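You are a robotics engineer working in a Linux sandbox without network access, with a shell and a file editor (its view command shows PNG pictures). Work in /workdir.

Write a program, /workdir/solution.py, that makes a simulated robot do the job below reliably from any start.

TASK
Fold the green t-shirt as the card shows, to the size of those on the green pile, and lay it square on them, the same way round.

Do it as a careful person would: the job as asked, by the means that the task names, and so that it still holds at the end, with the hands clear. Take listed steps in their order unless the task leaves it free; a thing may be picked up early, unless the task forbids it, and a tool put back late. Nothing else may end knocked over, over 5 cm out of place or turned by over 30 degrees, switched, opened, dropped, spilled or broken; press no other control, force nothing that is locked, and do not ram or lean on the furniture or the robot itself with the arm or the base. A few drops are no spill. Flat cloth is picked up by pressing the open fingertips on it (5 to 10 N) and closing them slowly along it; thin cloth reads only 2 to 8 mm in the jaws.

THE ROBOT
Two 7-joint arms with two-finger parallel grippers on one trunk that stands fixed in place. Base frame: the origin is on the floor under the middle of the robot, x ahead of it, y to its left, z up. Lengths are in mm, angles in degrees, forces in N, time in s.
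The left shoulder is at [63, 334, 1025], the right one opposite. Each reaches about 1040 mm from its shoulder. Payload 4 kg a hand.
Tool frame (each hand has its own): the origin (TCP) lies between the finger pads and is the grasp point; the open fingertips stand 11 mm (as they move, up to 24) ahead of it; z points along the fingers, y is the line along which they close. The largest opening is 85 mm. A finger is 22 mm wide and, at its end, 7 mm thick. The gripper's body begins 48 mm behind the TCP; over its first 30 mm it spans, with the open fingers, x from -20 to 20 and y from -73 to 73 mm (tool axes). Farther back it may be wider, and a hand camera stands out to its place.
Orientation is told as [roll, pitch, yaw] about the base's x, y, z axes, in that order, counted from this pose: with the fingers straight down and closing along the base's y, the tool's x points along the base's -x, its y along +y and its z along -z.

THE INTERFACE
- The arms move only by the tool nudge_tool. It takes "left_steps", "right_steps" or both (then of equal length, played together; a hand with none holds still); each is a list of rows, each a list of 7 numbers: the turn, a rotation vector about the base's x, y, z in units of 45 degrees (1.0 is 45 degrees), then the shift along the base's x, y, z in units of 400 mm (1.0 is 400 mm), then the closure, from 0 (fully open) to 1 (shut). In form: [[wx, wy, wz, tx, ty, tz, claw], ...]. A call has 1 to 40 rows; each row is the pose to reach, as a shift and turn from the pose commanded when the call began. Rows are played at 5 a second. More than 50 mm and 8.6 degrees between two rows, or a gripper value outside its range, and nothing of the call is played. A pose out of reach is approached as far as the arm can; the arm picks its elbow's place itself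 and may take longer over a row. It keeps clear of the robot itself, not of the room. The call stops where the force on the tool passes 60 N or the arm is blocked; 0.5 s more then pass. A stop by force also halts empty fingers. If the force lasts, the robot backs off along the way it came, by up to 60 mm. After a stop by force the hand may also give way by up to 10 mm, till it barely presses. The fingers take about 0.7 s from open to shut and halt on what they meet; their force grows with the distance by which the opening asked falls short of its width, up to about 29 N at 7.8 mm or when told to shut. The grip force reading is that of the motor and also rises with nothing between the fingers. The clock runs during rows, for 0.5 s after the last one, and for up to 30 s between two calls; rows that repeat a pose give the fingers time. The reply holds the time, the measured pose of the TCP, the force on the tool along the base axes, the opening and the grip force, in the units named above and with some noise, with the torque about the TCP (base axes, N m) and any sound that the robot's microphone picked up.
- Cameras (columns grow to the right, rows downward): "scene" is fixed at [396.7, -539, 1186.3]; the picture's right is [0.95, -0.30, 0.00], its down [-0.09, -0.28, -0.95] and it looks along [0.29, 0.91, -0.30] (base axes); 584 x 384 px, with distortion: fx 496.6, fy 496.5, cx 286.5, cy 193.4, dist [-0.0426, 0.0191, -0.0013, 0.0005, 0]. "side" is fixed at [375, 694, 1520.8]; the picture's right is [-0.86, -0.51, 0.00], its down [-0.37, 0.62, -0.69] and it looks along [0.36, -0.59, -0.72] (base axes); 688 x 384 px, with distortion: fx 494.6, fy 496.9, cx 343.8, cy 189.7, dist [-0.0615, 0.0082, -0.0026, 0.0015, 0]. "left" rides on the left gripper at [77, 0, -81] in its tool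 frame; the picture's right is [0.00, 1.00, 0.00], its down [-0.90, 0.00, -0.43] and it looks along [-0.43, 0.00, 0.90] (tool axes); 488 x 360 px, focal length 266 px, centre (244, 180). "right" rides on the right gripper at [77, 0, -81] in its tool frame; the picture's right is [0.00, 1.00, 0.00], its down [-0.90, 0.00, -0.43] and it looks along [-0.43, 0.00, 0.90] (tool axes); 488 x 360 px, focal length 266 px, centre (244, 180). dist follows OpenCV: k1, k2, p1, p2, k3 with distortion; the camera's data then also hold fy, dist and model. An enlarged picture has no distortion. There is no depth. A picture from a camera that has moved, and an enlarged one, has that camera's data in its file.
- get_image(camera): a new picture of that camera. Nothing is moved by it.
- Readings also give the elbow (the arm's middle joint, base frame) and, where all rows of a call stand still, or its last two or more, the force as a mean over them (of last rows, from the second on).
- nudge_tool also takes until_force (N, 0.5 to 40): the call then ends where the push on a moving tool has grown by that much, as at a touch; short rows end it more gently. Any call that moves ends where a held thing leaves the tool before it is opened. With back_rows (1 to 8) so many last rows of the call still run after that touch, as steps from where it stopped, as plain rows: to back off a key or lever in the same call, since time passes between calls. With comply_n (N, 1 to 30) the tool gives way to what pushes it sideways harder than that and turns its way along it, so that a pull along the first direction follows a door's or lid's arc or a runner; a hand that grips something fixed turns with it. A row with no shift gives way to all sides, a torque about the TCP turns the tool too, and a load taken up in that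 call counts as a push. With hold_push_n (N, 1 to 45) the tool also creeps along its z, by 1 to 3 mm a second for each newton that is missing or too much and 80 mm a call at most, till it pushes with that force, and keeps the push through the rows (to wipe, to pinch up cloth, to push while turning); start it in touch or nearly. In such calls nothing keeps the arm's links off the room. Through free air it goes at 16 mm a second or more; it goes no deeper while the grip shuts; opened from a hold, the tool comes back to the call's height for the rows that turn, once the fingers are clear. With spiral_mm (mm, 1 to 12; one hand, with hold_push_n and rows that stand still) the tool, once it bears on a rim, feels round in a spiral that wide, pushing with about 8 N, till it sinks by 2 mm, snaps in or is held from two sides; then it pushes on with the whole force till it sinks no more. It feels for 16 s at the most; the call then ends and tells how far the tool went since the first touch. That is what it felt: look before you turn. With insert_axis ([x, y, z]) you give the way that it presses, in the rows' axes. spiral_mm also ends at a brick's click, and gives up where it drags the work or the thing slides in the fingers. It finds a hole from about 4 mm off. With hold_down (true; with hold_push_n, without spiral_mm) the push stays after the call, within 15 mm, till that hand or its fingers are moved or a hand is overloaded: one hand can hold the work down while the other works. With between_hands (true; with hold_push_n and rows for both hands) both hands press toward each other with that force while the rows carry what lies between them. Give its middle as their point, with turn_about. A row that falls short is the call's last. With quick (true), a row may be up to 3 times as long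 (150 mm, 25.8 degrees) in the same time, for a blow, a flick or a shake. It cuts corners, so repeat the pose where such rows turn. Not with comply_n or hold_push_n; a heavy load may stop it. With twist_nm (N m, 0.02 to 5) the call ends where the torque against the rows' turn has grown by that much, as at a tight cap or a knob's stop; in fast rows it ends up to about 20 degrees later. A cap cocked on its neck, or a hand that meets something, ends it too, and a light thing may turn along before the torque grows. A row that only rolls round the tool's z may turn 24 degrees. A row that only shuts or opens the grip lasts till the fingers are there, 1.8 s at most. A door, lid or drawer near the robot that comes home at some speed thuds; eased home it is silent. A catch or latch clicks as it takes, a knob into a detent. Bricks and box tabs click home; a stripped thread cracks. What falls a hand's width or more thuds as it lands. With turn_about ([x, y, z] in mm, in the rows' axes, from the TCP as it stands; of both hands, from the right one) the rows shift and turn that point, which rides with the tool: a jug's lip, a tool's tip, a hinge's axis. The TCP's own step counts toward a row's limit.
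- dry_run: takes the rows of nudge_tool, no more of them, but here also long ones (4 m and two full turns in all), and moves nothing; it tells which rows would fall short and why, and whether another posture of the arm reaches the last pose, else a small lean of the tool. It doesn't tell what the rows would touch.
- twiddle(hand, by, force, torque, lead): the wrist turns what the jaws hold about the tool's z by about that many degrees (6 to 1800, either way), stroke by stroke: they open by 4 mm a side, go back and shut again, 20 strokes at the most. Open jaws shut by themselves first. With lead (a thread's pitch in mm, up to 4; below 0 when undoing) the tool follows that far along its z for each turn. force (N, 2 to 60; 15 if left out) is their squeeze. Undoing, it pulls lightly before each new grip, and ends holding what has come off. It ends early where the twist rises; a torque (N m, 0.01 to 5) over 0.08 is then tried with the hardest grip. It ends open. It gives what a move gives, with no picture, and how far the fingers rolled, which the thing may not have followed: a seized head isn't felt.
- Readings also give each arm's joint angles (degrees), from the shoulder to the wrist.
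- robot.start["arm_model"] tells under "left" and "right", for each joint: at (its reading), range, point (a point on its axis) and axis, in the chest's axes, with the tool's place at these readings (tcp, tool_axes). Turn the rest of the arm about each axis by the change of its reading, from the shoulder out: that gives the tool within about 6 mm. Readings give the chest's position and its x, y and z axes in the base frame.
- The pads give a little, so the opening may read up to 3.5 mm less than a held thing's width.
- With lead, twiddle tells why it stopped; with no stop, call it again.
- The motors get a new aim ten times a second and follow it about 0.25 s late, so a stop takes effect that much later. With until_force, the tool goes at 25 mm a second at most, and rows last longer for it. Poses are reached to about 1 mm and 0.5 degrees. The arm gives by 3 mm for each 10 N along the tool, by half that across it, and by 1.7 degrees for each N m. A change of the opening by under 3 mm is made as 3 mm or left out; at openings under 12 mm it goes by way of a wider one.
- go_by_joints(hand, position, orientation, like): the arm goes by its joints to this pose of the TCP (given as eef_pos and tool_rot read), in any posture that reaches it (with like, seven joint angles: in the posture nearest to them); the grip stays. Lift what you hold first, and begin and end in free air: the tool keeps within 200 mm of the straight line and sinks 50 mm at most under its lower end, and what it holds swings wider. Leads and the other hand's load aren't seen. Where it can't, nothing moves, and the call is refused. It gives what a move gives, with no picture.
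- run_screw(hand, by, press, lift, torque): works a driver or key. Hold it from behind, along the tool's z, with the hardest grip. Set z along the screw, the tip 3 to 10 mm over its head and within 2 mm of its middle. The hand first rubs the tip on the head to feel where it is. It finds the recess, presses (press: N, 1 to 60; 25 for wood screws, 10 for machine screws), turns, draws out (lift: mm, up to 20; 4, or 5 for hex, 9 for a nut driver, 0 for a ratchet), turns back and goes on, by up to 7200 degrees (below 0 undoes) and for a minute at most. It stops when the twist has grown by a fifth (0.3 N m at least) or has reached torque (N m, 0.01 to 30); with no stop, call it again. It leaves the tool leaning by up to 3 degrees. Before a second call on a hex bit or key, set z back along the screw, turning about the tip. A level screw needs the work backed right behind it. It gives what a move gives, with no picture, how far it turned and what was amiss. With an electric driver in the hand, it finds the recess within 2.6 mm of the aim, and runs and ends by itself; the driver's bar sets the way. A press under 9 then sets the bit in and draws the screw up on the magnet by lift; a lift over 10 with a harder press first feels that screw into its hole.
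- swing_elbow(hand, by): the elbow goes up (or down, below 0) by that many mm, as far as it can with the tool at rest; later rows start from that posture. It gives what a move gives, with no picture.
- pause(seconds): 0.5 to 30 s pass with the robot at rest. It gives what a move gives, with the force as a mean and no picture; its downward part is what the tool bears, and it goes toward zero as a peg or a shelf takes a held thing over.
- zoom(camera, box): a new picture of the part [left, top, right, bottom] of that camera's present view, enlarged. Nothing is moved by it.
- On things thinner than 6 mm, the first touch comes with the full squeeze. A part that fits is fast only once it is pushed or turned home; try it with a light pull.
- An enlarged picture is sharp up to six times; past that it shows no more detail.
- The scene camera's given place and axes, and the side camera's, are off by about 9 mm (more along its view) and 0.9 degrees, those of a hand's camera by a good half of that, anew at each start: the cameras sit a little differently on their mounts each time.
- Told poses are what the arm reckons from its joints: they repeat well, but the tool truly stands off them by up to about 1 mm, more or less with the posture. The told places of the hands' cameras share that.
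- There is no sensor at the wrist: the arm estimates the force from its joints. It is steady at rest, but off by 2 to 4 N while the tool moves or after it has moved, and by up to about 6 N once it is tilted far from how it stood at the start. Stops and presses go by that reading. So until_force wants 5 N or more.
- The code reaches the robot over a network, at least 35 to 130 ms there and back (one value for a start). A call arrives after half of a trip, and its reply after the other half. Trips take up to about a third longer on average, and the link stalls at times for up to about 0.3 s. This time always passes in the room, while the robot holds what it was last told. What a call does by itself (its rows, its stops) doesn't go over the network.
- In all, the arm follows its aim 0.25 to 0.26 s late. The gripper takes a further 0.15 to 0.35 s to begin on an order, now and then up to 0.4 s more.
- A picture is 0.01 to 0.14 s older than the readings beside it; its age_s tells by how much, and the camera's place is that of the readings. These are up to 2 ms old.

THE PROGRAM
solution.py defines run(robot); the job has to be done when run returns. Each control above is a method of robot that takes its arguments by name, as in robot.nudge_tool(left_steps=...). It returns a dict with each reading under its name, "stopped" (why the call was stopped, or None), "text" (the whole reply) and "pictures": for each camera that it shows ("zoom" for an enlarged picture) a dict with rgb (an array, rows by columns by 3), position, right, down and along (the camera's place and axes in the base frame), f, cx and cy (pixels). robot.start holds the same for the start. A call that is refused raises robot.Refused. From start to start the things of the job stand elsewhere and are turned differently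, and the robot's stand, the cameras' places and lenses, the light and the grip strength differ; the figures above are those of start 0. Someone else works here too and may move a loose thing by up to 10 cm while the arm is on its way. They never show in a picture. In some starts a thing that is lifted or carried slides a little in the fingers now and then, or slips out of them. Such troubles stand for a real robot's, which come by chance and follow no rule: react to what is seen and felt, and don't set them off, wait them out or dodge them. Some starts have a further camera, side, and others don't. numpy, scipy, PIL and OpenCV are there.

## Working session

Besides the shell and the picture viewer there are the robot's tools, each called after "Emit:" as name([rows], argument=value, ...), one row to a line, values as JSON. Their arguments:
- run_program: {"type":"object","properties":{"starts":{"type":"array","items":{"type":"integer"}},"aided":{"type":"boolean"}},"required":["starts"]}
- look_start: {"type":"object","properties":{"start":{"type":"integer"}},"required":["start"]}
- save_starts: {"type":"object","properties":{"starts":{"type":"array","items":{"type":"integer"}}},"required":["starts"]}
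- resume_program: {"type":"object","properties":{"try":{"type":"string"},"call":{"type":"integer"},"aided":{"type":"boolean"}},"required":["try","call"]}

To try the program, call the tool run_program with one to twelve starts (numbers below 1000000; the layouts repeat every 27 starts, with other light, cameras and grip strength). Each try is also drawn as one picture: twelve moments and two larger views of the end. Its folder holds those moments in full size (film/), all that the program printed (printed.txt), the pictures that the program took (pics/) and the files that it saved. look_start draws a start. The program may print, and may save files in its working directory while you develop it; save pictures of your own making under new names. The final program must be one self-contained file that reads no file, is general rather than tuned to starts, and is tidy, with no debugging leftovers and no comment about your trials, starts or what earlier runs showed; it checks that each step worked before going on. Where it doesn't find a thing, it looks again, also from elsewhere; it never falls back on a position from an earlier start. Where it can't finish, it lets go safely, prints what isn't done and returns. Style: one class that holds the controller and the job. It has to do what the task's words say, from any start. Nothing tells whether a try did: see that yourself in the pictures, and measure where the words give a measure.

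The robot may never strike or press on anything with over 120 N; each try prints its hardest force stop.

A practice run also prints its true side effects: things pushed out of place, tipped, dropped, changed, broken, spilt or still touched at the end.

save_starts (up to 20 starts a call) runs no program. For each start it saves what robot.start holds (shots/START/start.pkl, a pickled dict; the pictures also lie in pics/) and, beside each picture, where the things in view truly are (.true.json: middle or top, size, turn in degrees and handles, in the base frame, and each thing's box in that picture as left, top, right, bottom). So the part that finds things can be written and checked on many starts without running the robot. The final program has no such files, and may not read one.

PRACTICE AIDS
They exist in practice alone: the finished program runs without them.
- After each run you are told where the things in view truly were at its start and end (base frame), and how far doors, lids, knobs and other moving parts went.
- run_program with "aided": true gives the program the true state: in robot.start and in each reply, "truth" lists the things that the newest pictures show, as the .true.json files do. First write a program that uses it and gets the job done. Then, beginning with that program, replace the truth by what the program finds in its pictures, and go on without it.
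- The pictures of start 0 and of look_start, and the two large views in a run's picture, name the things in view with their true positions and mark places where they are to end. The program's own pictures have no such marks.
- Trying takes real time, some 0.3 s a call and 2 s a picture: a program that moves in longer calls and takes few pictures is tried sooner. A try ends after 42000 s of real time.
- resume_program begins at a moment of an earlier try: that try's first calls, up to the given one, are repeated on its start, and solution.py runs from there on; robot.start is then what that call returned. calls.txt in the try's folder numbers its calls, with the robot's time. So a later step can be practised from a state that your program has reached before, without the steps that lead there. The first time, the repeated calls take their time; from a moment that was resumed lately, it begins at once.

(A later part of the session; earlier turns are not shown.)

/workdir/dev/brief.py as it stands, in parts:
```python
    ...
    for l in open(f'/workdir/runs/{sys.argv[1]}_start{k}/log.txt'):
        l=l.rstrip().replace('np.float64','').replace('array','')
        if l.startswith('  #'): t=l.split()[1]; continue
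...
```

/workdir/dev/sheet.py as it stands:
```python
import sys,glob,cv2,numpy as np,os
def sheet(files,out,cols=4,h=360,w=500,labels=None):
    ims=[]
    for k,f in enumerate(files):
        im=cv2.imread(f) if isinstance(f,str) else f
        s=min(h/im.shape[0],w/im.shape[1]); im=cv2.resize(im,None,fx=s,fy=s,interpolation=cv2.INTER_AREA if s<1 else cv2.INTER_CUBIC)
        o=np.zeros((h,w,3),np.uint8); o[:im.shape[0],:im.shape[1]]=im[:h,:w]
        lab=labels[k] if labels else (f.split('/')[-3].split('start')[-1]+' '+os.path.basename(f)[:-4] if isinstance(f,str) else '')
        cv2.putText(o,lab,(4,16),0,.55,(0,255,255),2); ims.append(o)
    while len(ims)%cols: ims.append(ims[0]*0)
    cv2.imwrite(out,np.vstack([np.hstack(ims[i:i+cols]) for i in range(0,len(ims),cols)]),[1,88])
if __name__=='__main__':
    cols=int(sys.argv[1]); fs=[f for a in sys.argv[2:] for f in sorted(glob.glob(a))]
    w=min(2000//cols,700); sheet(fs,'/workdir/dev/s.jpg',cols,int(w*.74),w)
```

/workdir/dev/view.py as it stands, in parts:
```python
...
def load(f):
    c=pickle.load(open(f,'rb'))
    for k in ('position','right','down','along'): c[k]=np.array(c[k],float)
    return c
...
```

View /workdir/dev/s.jpg

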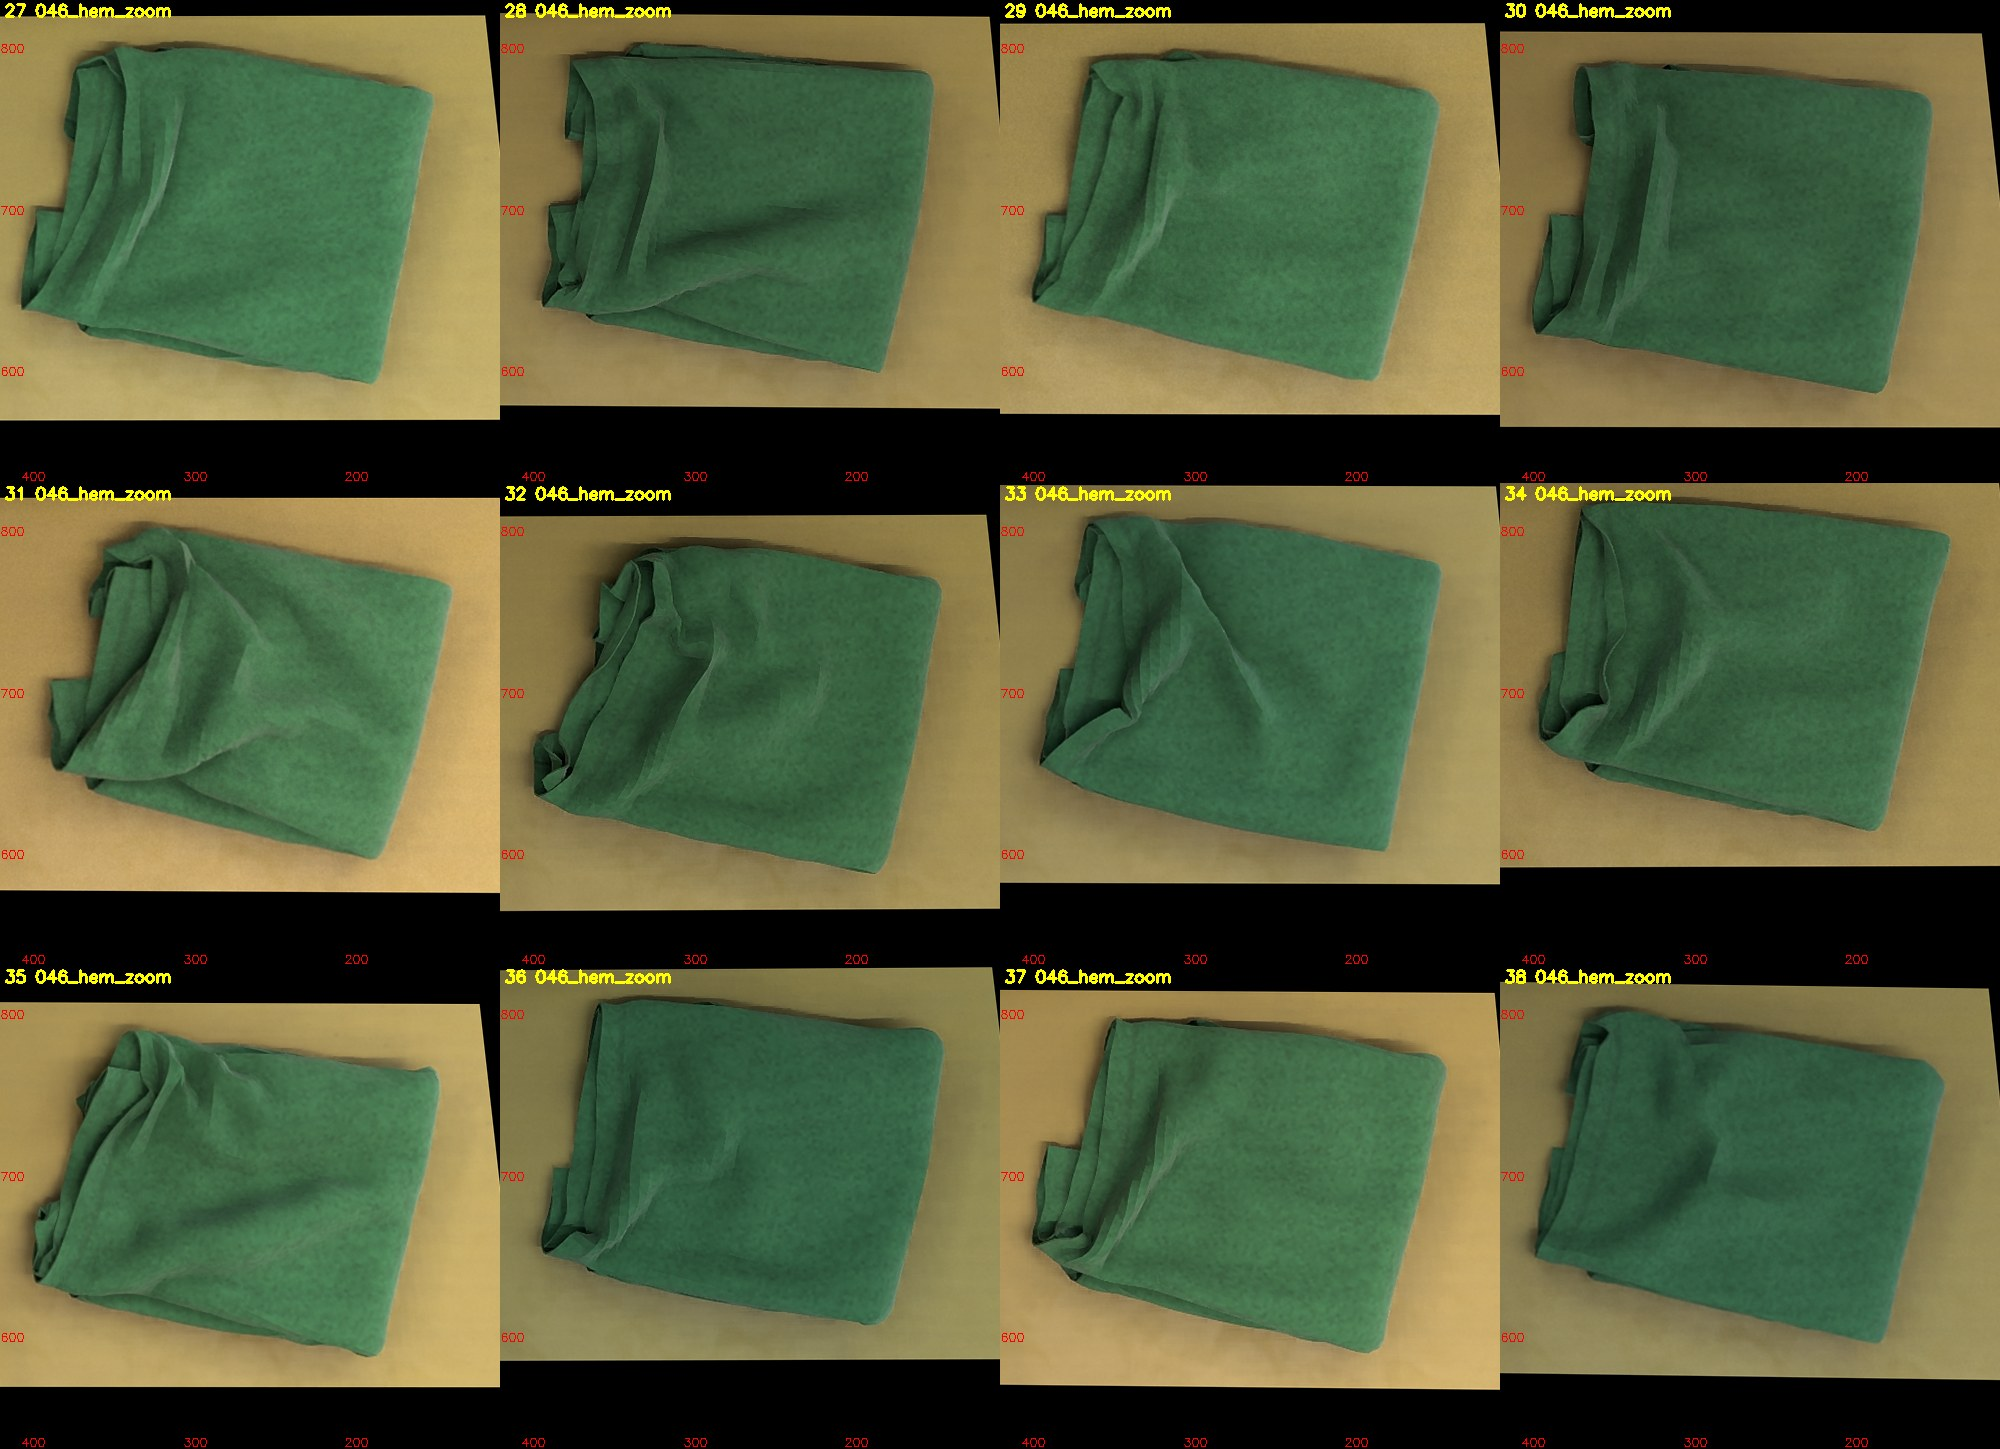

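```bash
cd /workdir
for k in 27 29 30 31 32 33 34 35 36 37 38; do echo "$k: $(awk '/MISFIT/{f=1} f' runs/017_start$k/log.txt | grep -E "^==|^SURVEY|INJECT|TROUBLE|LATE|  side" | sed -E "s/^SURVEY ([0-9]+) ([a-z]+) ([0-9]+) ([0-9]+).*/[\2 \3 p\4]/; s/== //; s/  side \{'neck': np.float64\(([0-9.]+)\), 'sleeve': np.float64\(([0-9.]+)\), 'side': np.float64\(([0-9.]+)\), 'hem': np.float64\(([0-9.]+)\).*/<\1 \2 \3 \4>/; s/  side \{'neck': ([0-9.]+), 'sleeve': ([0-9.]+), 'side': ([0-9.]+), 'hem': ([0-9.]+).*/<\1 \2 \3 \4>/" | cut -c1-60 | paste -sd' ')"; done; echo; for k in $(seq 27 38); do grep -A1 -m3 "  side" runs/017_start$k/log.txt >/dev/null; echo $k $(grep "  side" runs/017_start$k/log.txt | sed -n 4p | sed 's/np.float64//g' | cut -c1-170) $(grep "  ready" runs/017_start$k/log.txt | sed -n 3p); done; grep "  side" runs/015_start12/log.txt | sed -n 4p | sed 's/np.float64//g'; sed -n 1,30p dev/seq.py
```

```text
27: take_off_pile [shaken 52124 p1120] <0.44 0.78 0.0 0.0> stretch_out [stretched 113782 p1907] <0.91 0.88 0.9 0.8> spread [spread 106571 p0] <0.91 0.85 0.92 0.98> spread [spread 111404 p343] <0.96 0.88 0.94 0.75> spread [spread 111593 p0] <0.91 0.88 0.97 0.75> fold_side [narrowed 75474 p0] fold_hem LATE
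29: take_off_pile [shaken 54182 p1540] <0.43 0.78 0.0 0.0> stretch_out [stretched 75550 p685] <0.5 0.78 0.24 0.14> shake_out [shaken 36243 p989] <0.7 0.78 0.0 0.0> stretch_out [stretched 70106 p1770] <0.64 0.9 0.2 0.21> shake_out [shaken 53636 p0] <0.52 0.63 0.0 0.0> stretch_out LATE
30: take_off_pile [shaken 53757 p1300] <0.77 0.61 0.0 0.0> stretch_out [stretched 91303 p1881] <0.53 0.89 0.88 0.86> spread [spread 106898 p0] <0.89 0.86 0.95 0.96> fold_side [narrowed 70538 p0] fold_hem [folded 35438 p0] turn_over LATE
31: take_off_pile [shaken 50951 p2162] <0.76 0.61 0.01 0.0> stretch_out [stretched 80705 p439] <0.47 0.78 0.01 0.33> shake_out [shaken 44366 p2110] <0.75 0.64 0.0 0.0> stretch_out [stretched 86121 p1393] <0.43 0.79 0.09 0.57> shake_out TROUBLE stopped in row 10 (left hand): the held thing left t [heaped 50515 p1549] <0.19 0.75 0.0 0.0> shake_out LATE
32: take_off_pile [shaken 45281 p1095] <0.62 0.66 0.0 0.0> stretch_out INJECT ('stretch', 'left', 6) TROUBLE a hand holds no cloth [shaken 23654 p0] <0.08 0.69 0.04 0.0> shake_out [shaken 35656 p0] <0.7 0.47 0.13 0.0> shake_out [shaken 57877 p0] <0.79 0.57 0.0 0.0> stretch_out LATE
33: take_off_pile [shaken 46528 p1928] <0.06 0.6 0.5 0.11> stretch_out [stretched 101536 p2111] <0.93 0.86 0.9 0.75> spread [spread 111690 p0] <0.93 0.85 0.97 0.77> fold_side [narrowed 73024 p0] fold_hem [folded 38590 p0] turn_over LATE
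34: take_off_pile INJECT ('off', 'left', 12) TROUBLE a hand holds no cloth [heaped 33401 p908] <0.31 0.61 0.0 0.0> shake_out [shaken 53548 p1487] <0.76 0.6 0.0 0.0> stretch_out [stretched 93380 p1780] <0.65 0.85 0.77 0.1> shake_out [shaken 58527 p1520] <0.69 0.65 0.12 0.0> stretch_out [stretched 111368 p73] <0.0 0.46 0.93 0.93> shake_out LATE
35: take_off_pile [shaken 52484 p1435] <0.1 0.59 0.19 0.36> stretch_out [stretched 104425 p1970] <0.66 0.87 0.84 0.85> spread [spread 107631 p0] <0.5 0.9 0.76 0.81> spread [spread 111213 p237] <0.94 0.9 0.96 0.76> spread [spread 112084 p0] <0.91 0.9 0.96 0.8> fold_side LATE
36: take_off_pile [shaken 54659 p1537] <0.7 0.64 0.0 0.0> stretch_out [stretched 108734 p1918] <0.93 0.88 0.94 0.89> spread [spread 107557 p0] <0.92 0.85 0.9 0.97> spread [spread 108986 p352] <0.97 0.9 0.97 0.88> spread [spread 110765 p0] <0.91 0.9 0.97 0.84> fold_side INJECT ('side', 'left', 3) TROUBLE a hand holds no cloth [spread 96595 p0] <0.72 0.29 0.78 0.48> shake_out LATE
37: take_off_pile [shaken 57128 p1879] <0.53 0.69 0.03 0.0> stretch_out [stretched 85642 p1882] <0.17 0.8 0.06 0.77> shake_out [shaken 51030 p1755] <0.83 0.51 0.0 0.0> stretch_out [stretched 81169 p933] <0.34 0.77 0.0 0.75> shake_out [shaken 46066 p0] <0.52 0.64 0.0 0.0> stretch_out [stretched 91660 p0] <0.79 0.89 0.6 0.01> shake_out LATE
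38: take_off_pile [shaken 44114 p2041] <0.48 0.68 0.0 0.0> stretch_out [stretched 102467 p1939] <0.72 0.92 0.89 0.81> spread [spread 110246 p0] <0.93 0.89 0.94 0.96> fold_side [narrowed 72454 p0] fold_hem [folded 36461 p0] turn_over LATE

27 side {'neck': (0.93), 'sleeve': (0.87), 'side': (0.93), 'hem': (0.97)} [764.1, 712.7] -96.2 fold (array([105.61451477, 75.26082827]), (7.467660985148427)) ready True
28 side {'neck': (0.95), 'sleeve': (0.86), 'side': (0.87), 'hem': (0.94)} [782.4, 710.1] -98.0 fold (array([99.62555089, 71.24438566]), (7.549523685441287)) ready True
29 side {'neck': (0.74), 'sleeve': (0.9), 'side': (0.92), 'hem': (0.94)} [773.1, 715.8] -101.7 fold (array([95.25336927, 98.42228582]), (13.292363352690046)) ready True
30 side {'neck': (0.96), 'sleeve': (0.89), 'side': (0.93), 'hem': (0.93)} [768.0, 712.7] -99.6 fold (array([103.15554256, 87.80700231]), (4.2886776710004)) ready False
31 side {'neck': (0.95), 'sleeve': (0.88), 'side': (0.88), 'hem': (0.94)} [775.5, 715.2] -99.3 fold (array([97.8213436 , 84.02183413]), (4.305110399130669)) ready True
32 side {'neck': (0.84), 'sleeve': (0.88), 'side': (0.88), 'hem': (0.93)} [798.4, 703.6] -102.3 fold (array([91.69886626, 74.01782123]), (6.468483175502129)) ready False
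33 side {'neck': (0.72), 'sleeve': (0.89), 'side': (0.94), 'hem': (0.97)} [784.8, 717.1] -102.5 fold (array([92.07398212, 92.98785525]), (11.036684128383513)) ready True
34 side {'neck': (0.87), 'sleeve': (0.89), 'side': (0.93), 'hem': (0.95)} [787.5, 710.1] -99.6 fold (array([98.27029411, 76.04328379]), (9.201437050141493)) ready False
35 side {'neck': (0.96), 'sleeve': (0.88), 'side': (0.89), 'hem': (0.91)} [785.2, 714.9] -101.7 fold (array([93.33742261, 86.71729325]), (7.528416887883836)) ready True
36 side {'neck': (0.94), 'sleeve': (0.85), 'side': (0.91), 'hem': (0.9)} [776.0, 716.5] -102.2 fold (array([ 98.43337272, 100.93005558]), (6.1498590736731416)) ready True
37 side {'neck': (0.96), 'sleeve': (0.9), 'side': (0.93), 'hem': (0.92)} [776.4, 711.8] -100.3 fold (array([99.18075136, 84.39230018]), (3.216007051371818)) ready False
38 side {'neck': (0.96), 'sleeve': (0.89), 'side': (0.96), 'hem': (0.91)} [779.4, 718.7] -102.7 fold (array([ 98.34589812, 103.37656071]), (6.8307164444344295)) ready False
  side {'neck': (0.9), 'sleeve': (0.87), 'side': (0.9), 'hem': (0.94)} [781.3, 708.5] -97.8 fold (array([100.06446878,  65.41253166]), (5.466734840929163))
# usage: seq.py RUN start[,start] [first last] : all surveys of a start with the grips taken next
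import sys,glob,re,os; sys.path.insert(0,'/workdir/dev')
from st import *
run=sys.argv[1]; ims=[];labs=[]; cols=6; w=2000//cols
lo,hi=(int(a) for a in sys.argv[3:5]) if len(sys.argv)>3 else (0,99)
for k in sys.argv[2].split(','):
    d=f'/workdir/runs/{run}_start{k}'; L=open(d+'/log.txt').read().split('\n'); idx=[i for i,l in enumerate(L) if l.startswith('SURVEY') and 'none' not in l][lo:hi]
    for i in idx:
        n=int(L[i].split()[1]); f=glob.glob(f'{d}/my/{n:03d}_*')[0]; p=load(f)
        x0,x1,y0,y1=440,940,60,830; im,px=ortho(p,7,((x0+x1)/2,(y0+y1)/2),0,((x1-x0)/2,(y1-y0)/2),(y1-y0)/w); act=''
        for l in L[i+1:]:
            if l.startswith('SURVEY'): break
            if l.startswith('=='): act+=l[3:9]
            if l.startswith('TROUBLE'): act+=' !'
            if l.startswith('  pinch'):
                for h,x,y in re.findall(r"'(left|right)': \(\[(-?[\d.]+), (-?[\d.]+)\]",l): cv2.circle(im,tuple(map(int,px([float(x),float(y)]))),4,(255,0,0) if h=='left' else (0,0,255),1)
        m=re.search(r"'own_corners': (\[\[.*?\]\]).*'neck': (\[.*?\])",L[i])
        if m:
            for c,t in zip(eval(m[1])+[eval(m[2])],'hHsSn'): cv2.putText(im,t,tuple(map(int,px(c)+[-3,3])),0,.38,(255,255,255),1)
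        ims.append(im); labs.append(f'{k}:{n} {act}')
sheet(ims,'/workdir/dev/s.jpg',cols,int(ims[0].shape[0]*w/ims[0].shape[1]),w,labs)
```

```bash
cd /workdir; python3 dev/seq.py 017 29,31,37,34,32 7 13; grep -B8 -A3 "TROUBLE" runs/017_start31/log.txt | cut -c1-200
```

```text
  side {'neck': np.float64(0.43), 'sleeve': np.float64(0.79), 'side': np.float64(0.09), 'hem': np.float64(0.57)} [918.4, 568.0] -106.1 fold (array([-21.33057843,  52.16738388]), np.float64(6.786089788
== shake_out
  pinch {'left': ([613.9, 317.4], -7)} (40, 6) {}
  #192 t=402.6 real=8354 l:[614.1, 317.3, 30.9, -7.4, 0.0, 0.1] F[-0.8, 1.5, 1.4] o40.4 j7=-30.6 
  #193 t=403.6 real=8364 l:[614.1, 317.4, 6.6, -7.4, 0.0, 0.1] F[0.0, 1.0, 1.7] o40.4 j7=-32.0 
  #194 t=412.8 real=8587 l:[615.2, 317.7, 1.7, -7.5, 0.1, -0.0] F[1.0, 1.7, 7.0] o5.2 j7=-31.7 
  #195 t=413.8 real=8616 l:[614.6, 317.7, 13.3, -7.5, -0.1, -0.1] F[2.0, 0.6, 1.1] o4.8 j7=-30.9 
  #197 t=416.5 real=8694 l:[626.5, 219.1, 383.6, -13.4, 23.7, -7.4] F[-1.3, 0.9, 1.5] o0.0 j7=-24.3 stopped in row 10 (left hand): the held thing left the tool; the commanded pose is now the
TROUBLE stopped in row 10 (left hand): the held thing left the tool; the commanded pose is now the measured one
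  #199 t=418.2 real=8718 l:[626.8, 219.0, 383.2, -13.4, 23.8, -7.4] F[-1.4, 1.3, 1.7] o49.9 j7=-24.2 
  #200 t=419.6 real=8723 l:[626.5, 219.8, 443.6, -13.4, 23.7, -7.5] F[-1.1, 1.4, 0.6] o49.9 j7=-19.7 
  #201 t=420.8 real=8726 l:[597.0, 225.6, 533.6, -13.4, 23.8, -7.5] F[-1.2, 0.3, -0.1] o49.9 j7=-14.1 r:[392.1, -422.4, 380.9, -0.3, 15.4, 0.0] F[-0.8, -1.9, -0.6] o85.2 j7=28.0 
```

View /workdir/dev/s.jpg

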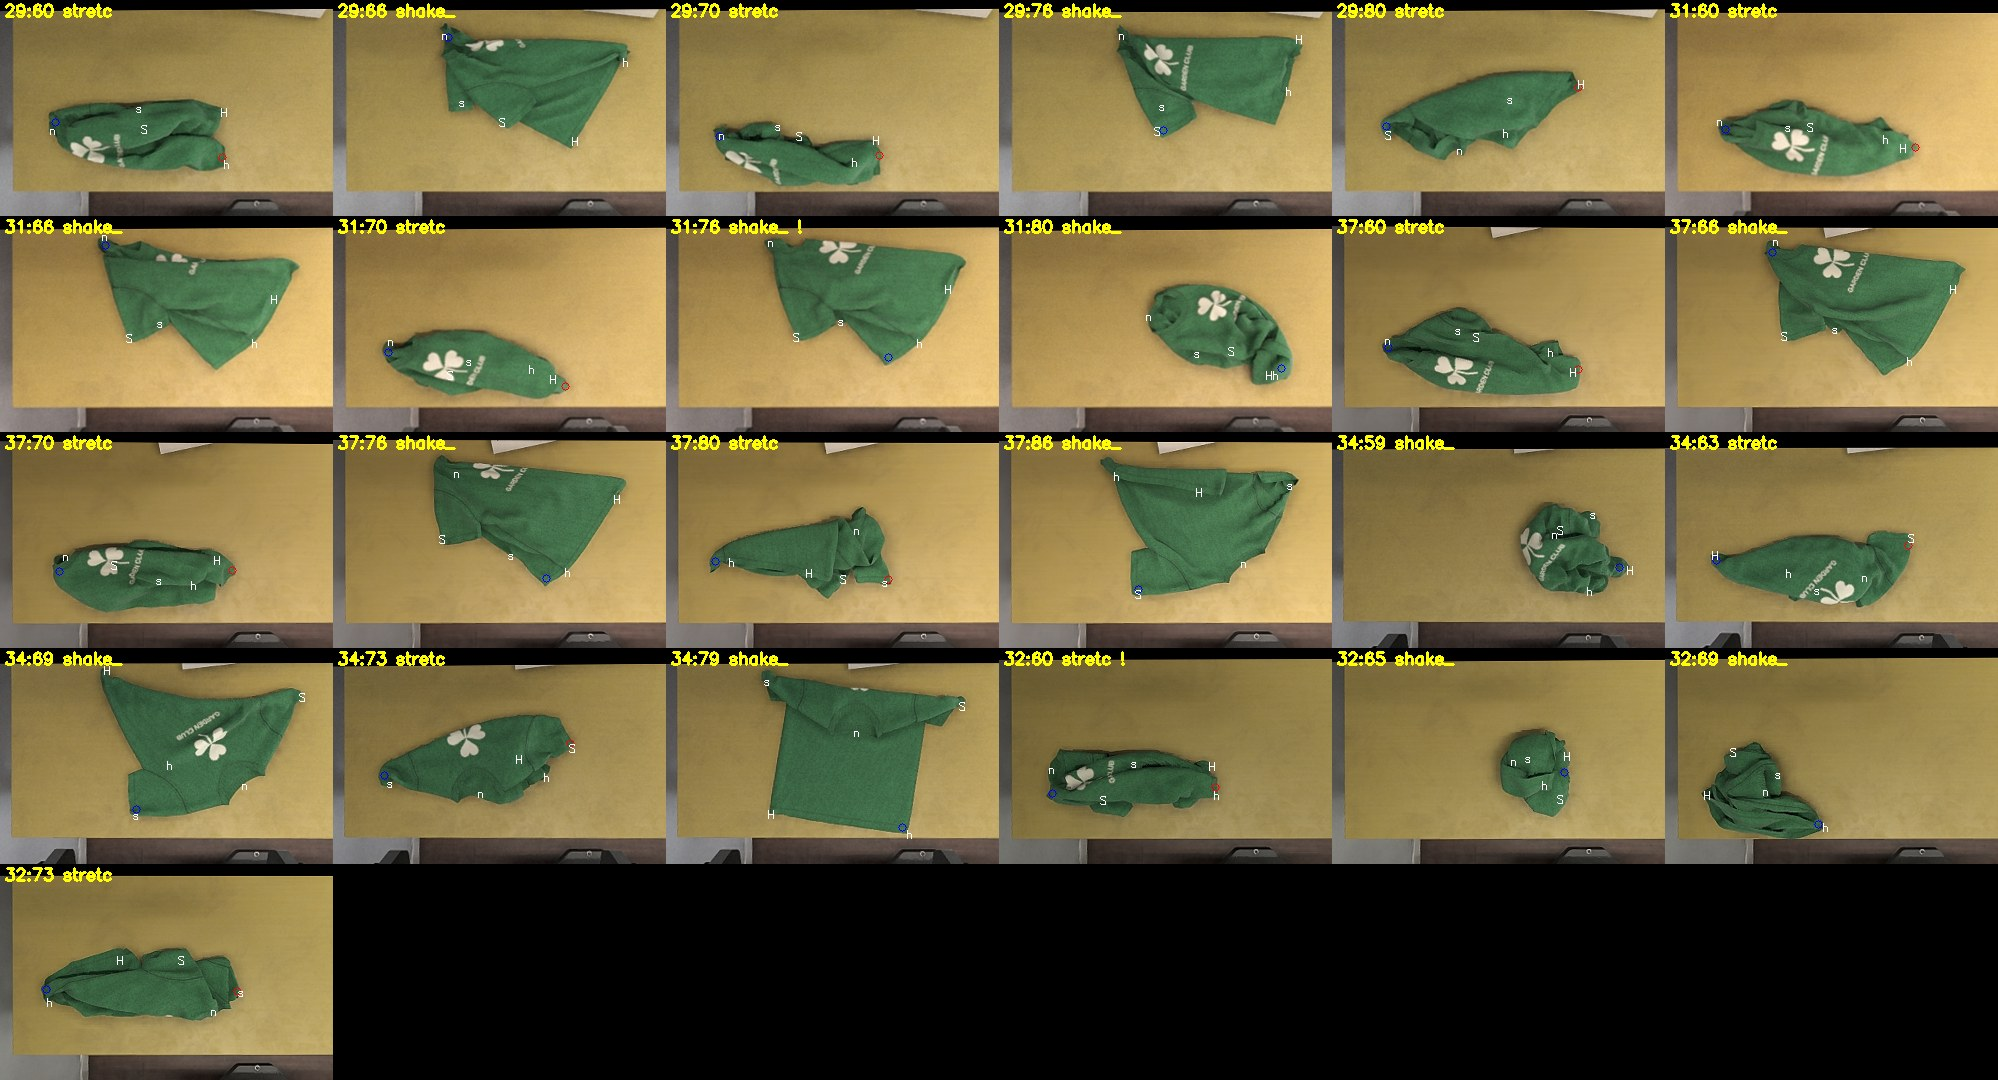

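```bash
cd /workdir; python3 - <<'E'
import sys,glob; sys.path.insert(0,'dev')
from view import load
from sheet import sheet
import cv2,numpy as np
ims=[];labs=[]
for k in range(27,39):
    for pat in ('final_look','final_final'):
        f=sorted(glob.glob(f'runs/017_start{k}/my/*{pat}*'))
        if not f: continue
        p=load(f[0]); A=np.column_stack([p['right'],p['down'],p['along']]); d=(np.r_[p['pile']['middle'],790]-p['position'])@A; c=d[:2]/d[2]*p['f']+[p['cx'],p['cy']]; r=190*p['f']/d[2]; s=333/(2*r)
        M=np.array([[s,0,166-c[0]*s],[0,s,125-c[1]*s]]); ims.append(cv2.warpAffine(np.ascontiguousarray(p['rgb'][:,:,::-1]),M,(333,250),flags=cv2.INTER_CUBIC)); labs.append(f'{k} {pat[6:]}')
sheet(ims,'dev/s.jpg',6,250,333,labs)
E
ls runs/017_start30/pics | head -8; cat runs/017_start30/pics/$(ls runs/017_start30/pics | grep json | sed -n 5p) | head -c 600; cat dev/view.py | head -12
```

```text
000_left.json
000_left.png
000_right.json
000_right.png
000_scene.json
000_scene.png
000_side.json
000_side.png
{"position": [530.7, 398.6, 1336.1], "right": [-0.0013, -1.0, -0.0032], "down": [-0.9855, 0.0017, -0.1699], "along": [0.1699, 0.0028, -0.9855], "f": 265.9, "cx": 244.0, "cy": 180.0, "age_s": 0.037}# usage: view.py cols mode pattern...   mode: o = ortho, r = raw
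import sys,glob,pickle,numpy as np,cv2,os
sys.path.insert(0,'/workdir/dev')
from ortho import *
from sheet import sheet
def load(f):
    c=pickle.load(open(f,'rb'))
    for k in ('position','right','down','along'): c[k]=np.array(c[k],float)
    return c
def top(c,x0=400,x1=1000,y0=50,y1=800,s=1.):
    xs=np.arange(x1,x0,-s); ys=np.arange(y1,y0,-s); X,Y=np.meshgrid(xs,ys,indexing='ij'); uv,d=project(c,np.stack([X,Y,np.full_like(X,744)],-1))
    im=cv2.remap(np.ascontiguousarray(c['rgb'][:,:,::-1]),uv[...,0].astype('f4')-.5,uv[...,1].astype('f4')-.5,cv2.INTER_CUBIC)
```

View /workdir/dev/s.jpg

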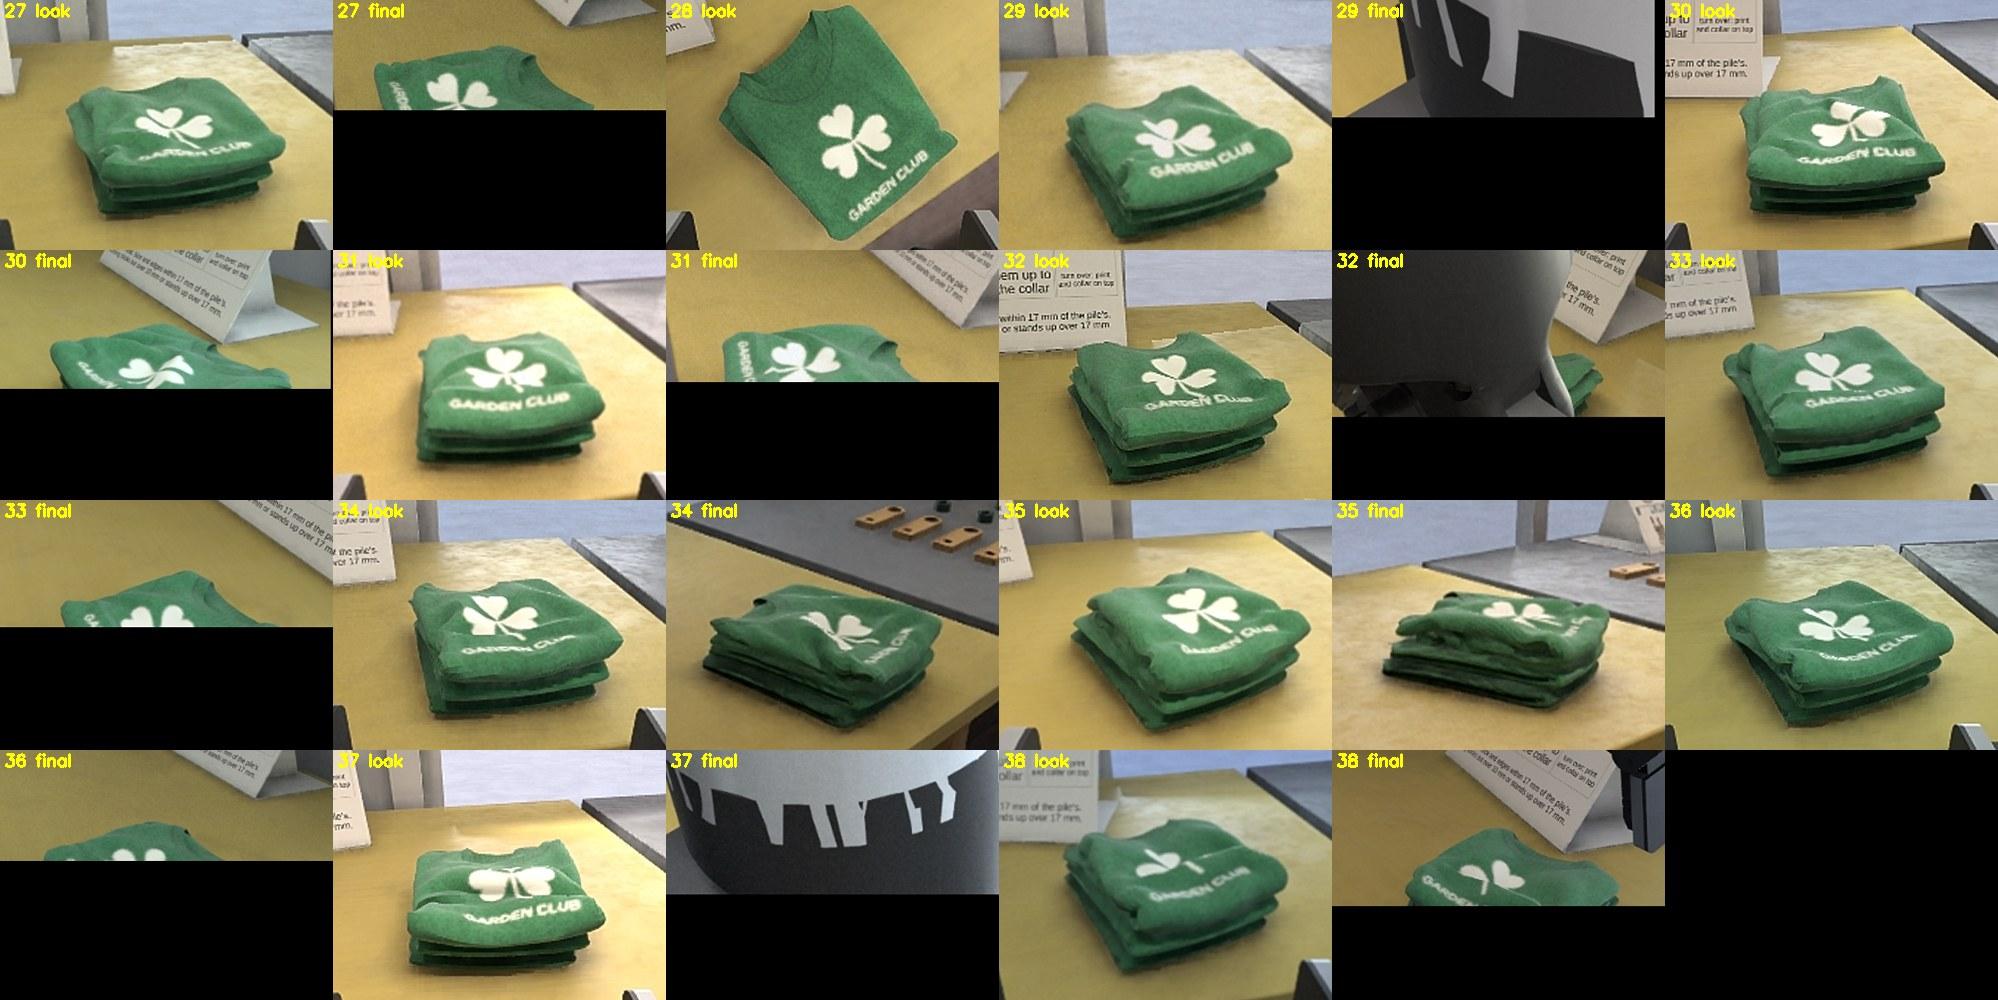

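```bash
cd /workdir; ls; ls dev; wc -l dev/core.py
```

```text
dev
pics
runs
shots
solution.py
start0
__pycache__
a.jpg
b.jpg
brief.py
c.jpg
cal.py
core.py
core_012.py
core_014.py
core_015.py
core_017.py
exp3.py
fake.py
far.py
fin.py
hemcal.py
kin.py
lib.py
lib2.py
m0.jpg
m12.jpg
m16.jpg
m20.jpg
m24.jpg
m4.jpg
m8.jpg
mont.py
o.jpg
offline.py
ortho.py
par.txt
s.jpg
s1.jpg
s2.jpg
seq.py
sheet.py
skew.py
st.py
t1.py
t2.py
tops.py
view.py
vtest.py
wrap.py
z.jpg
944 dev/core.py
```

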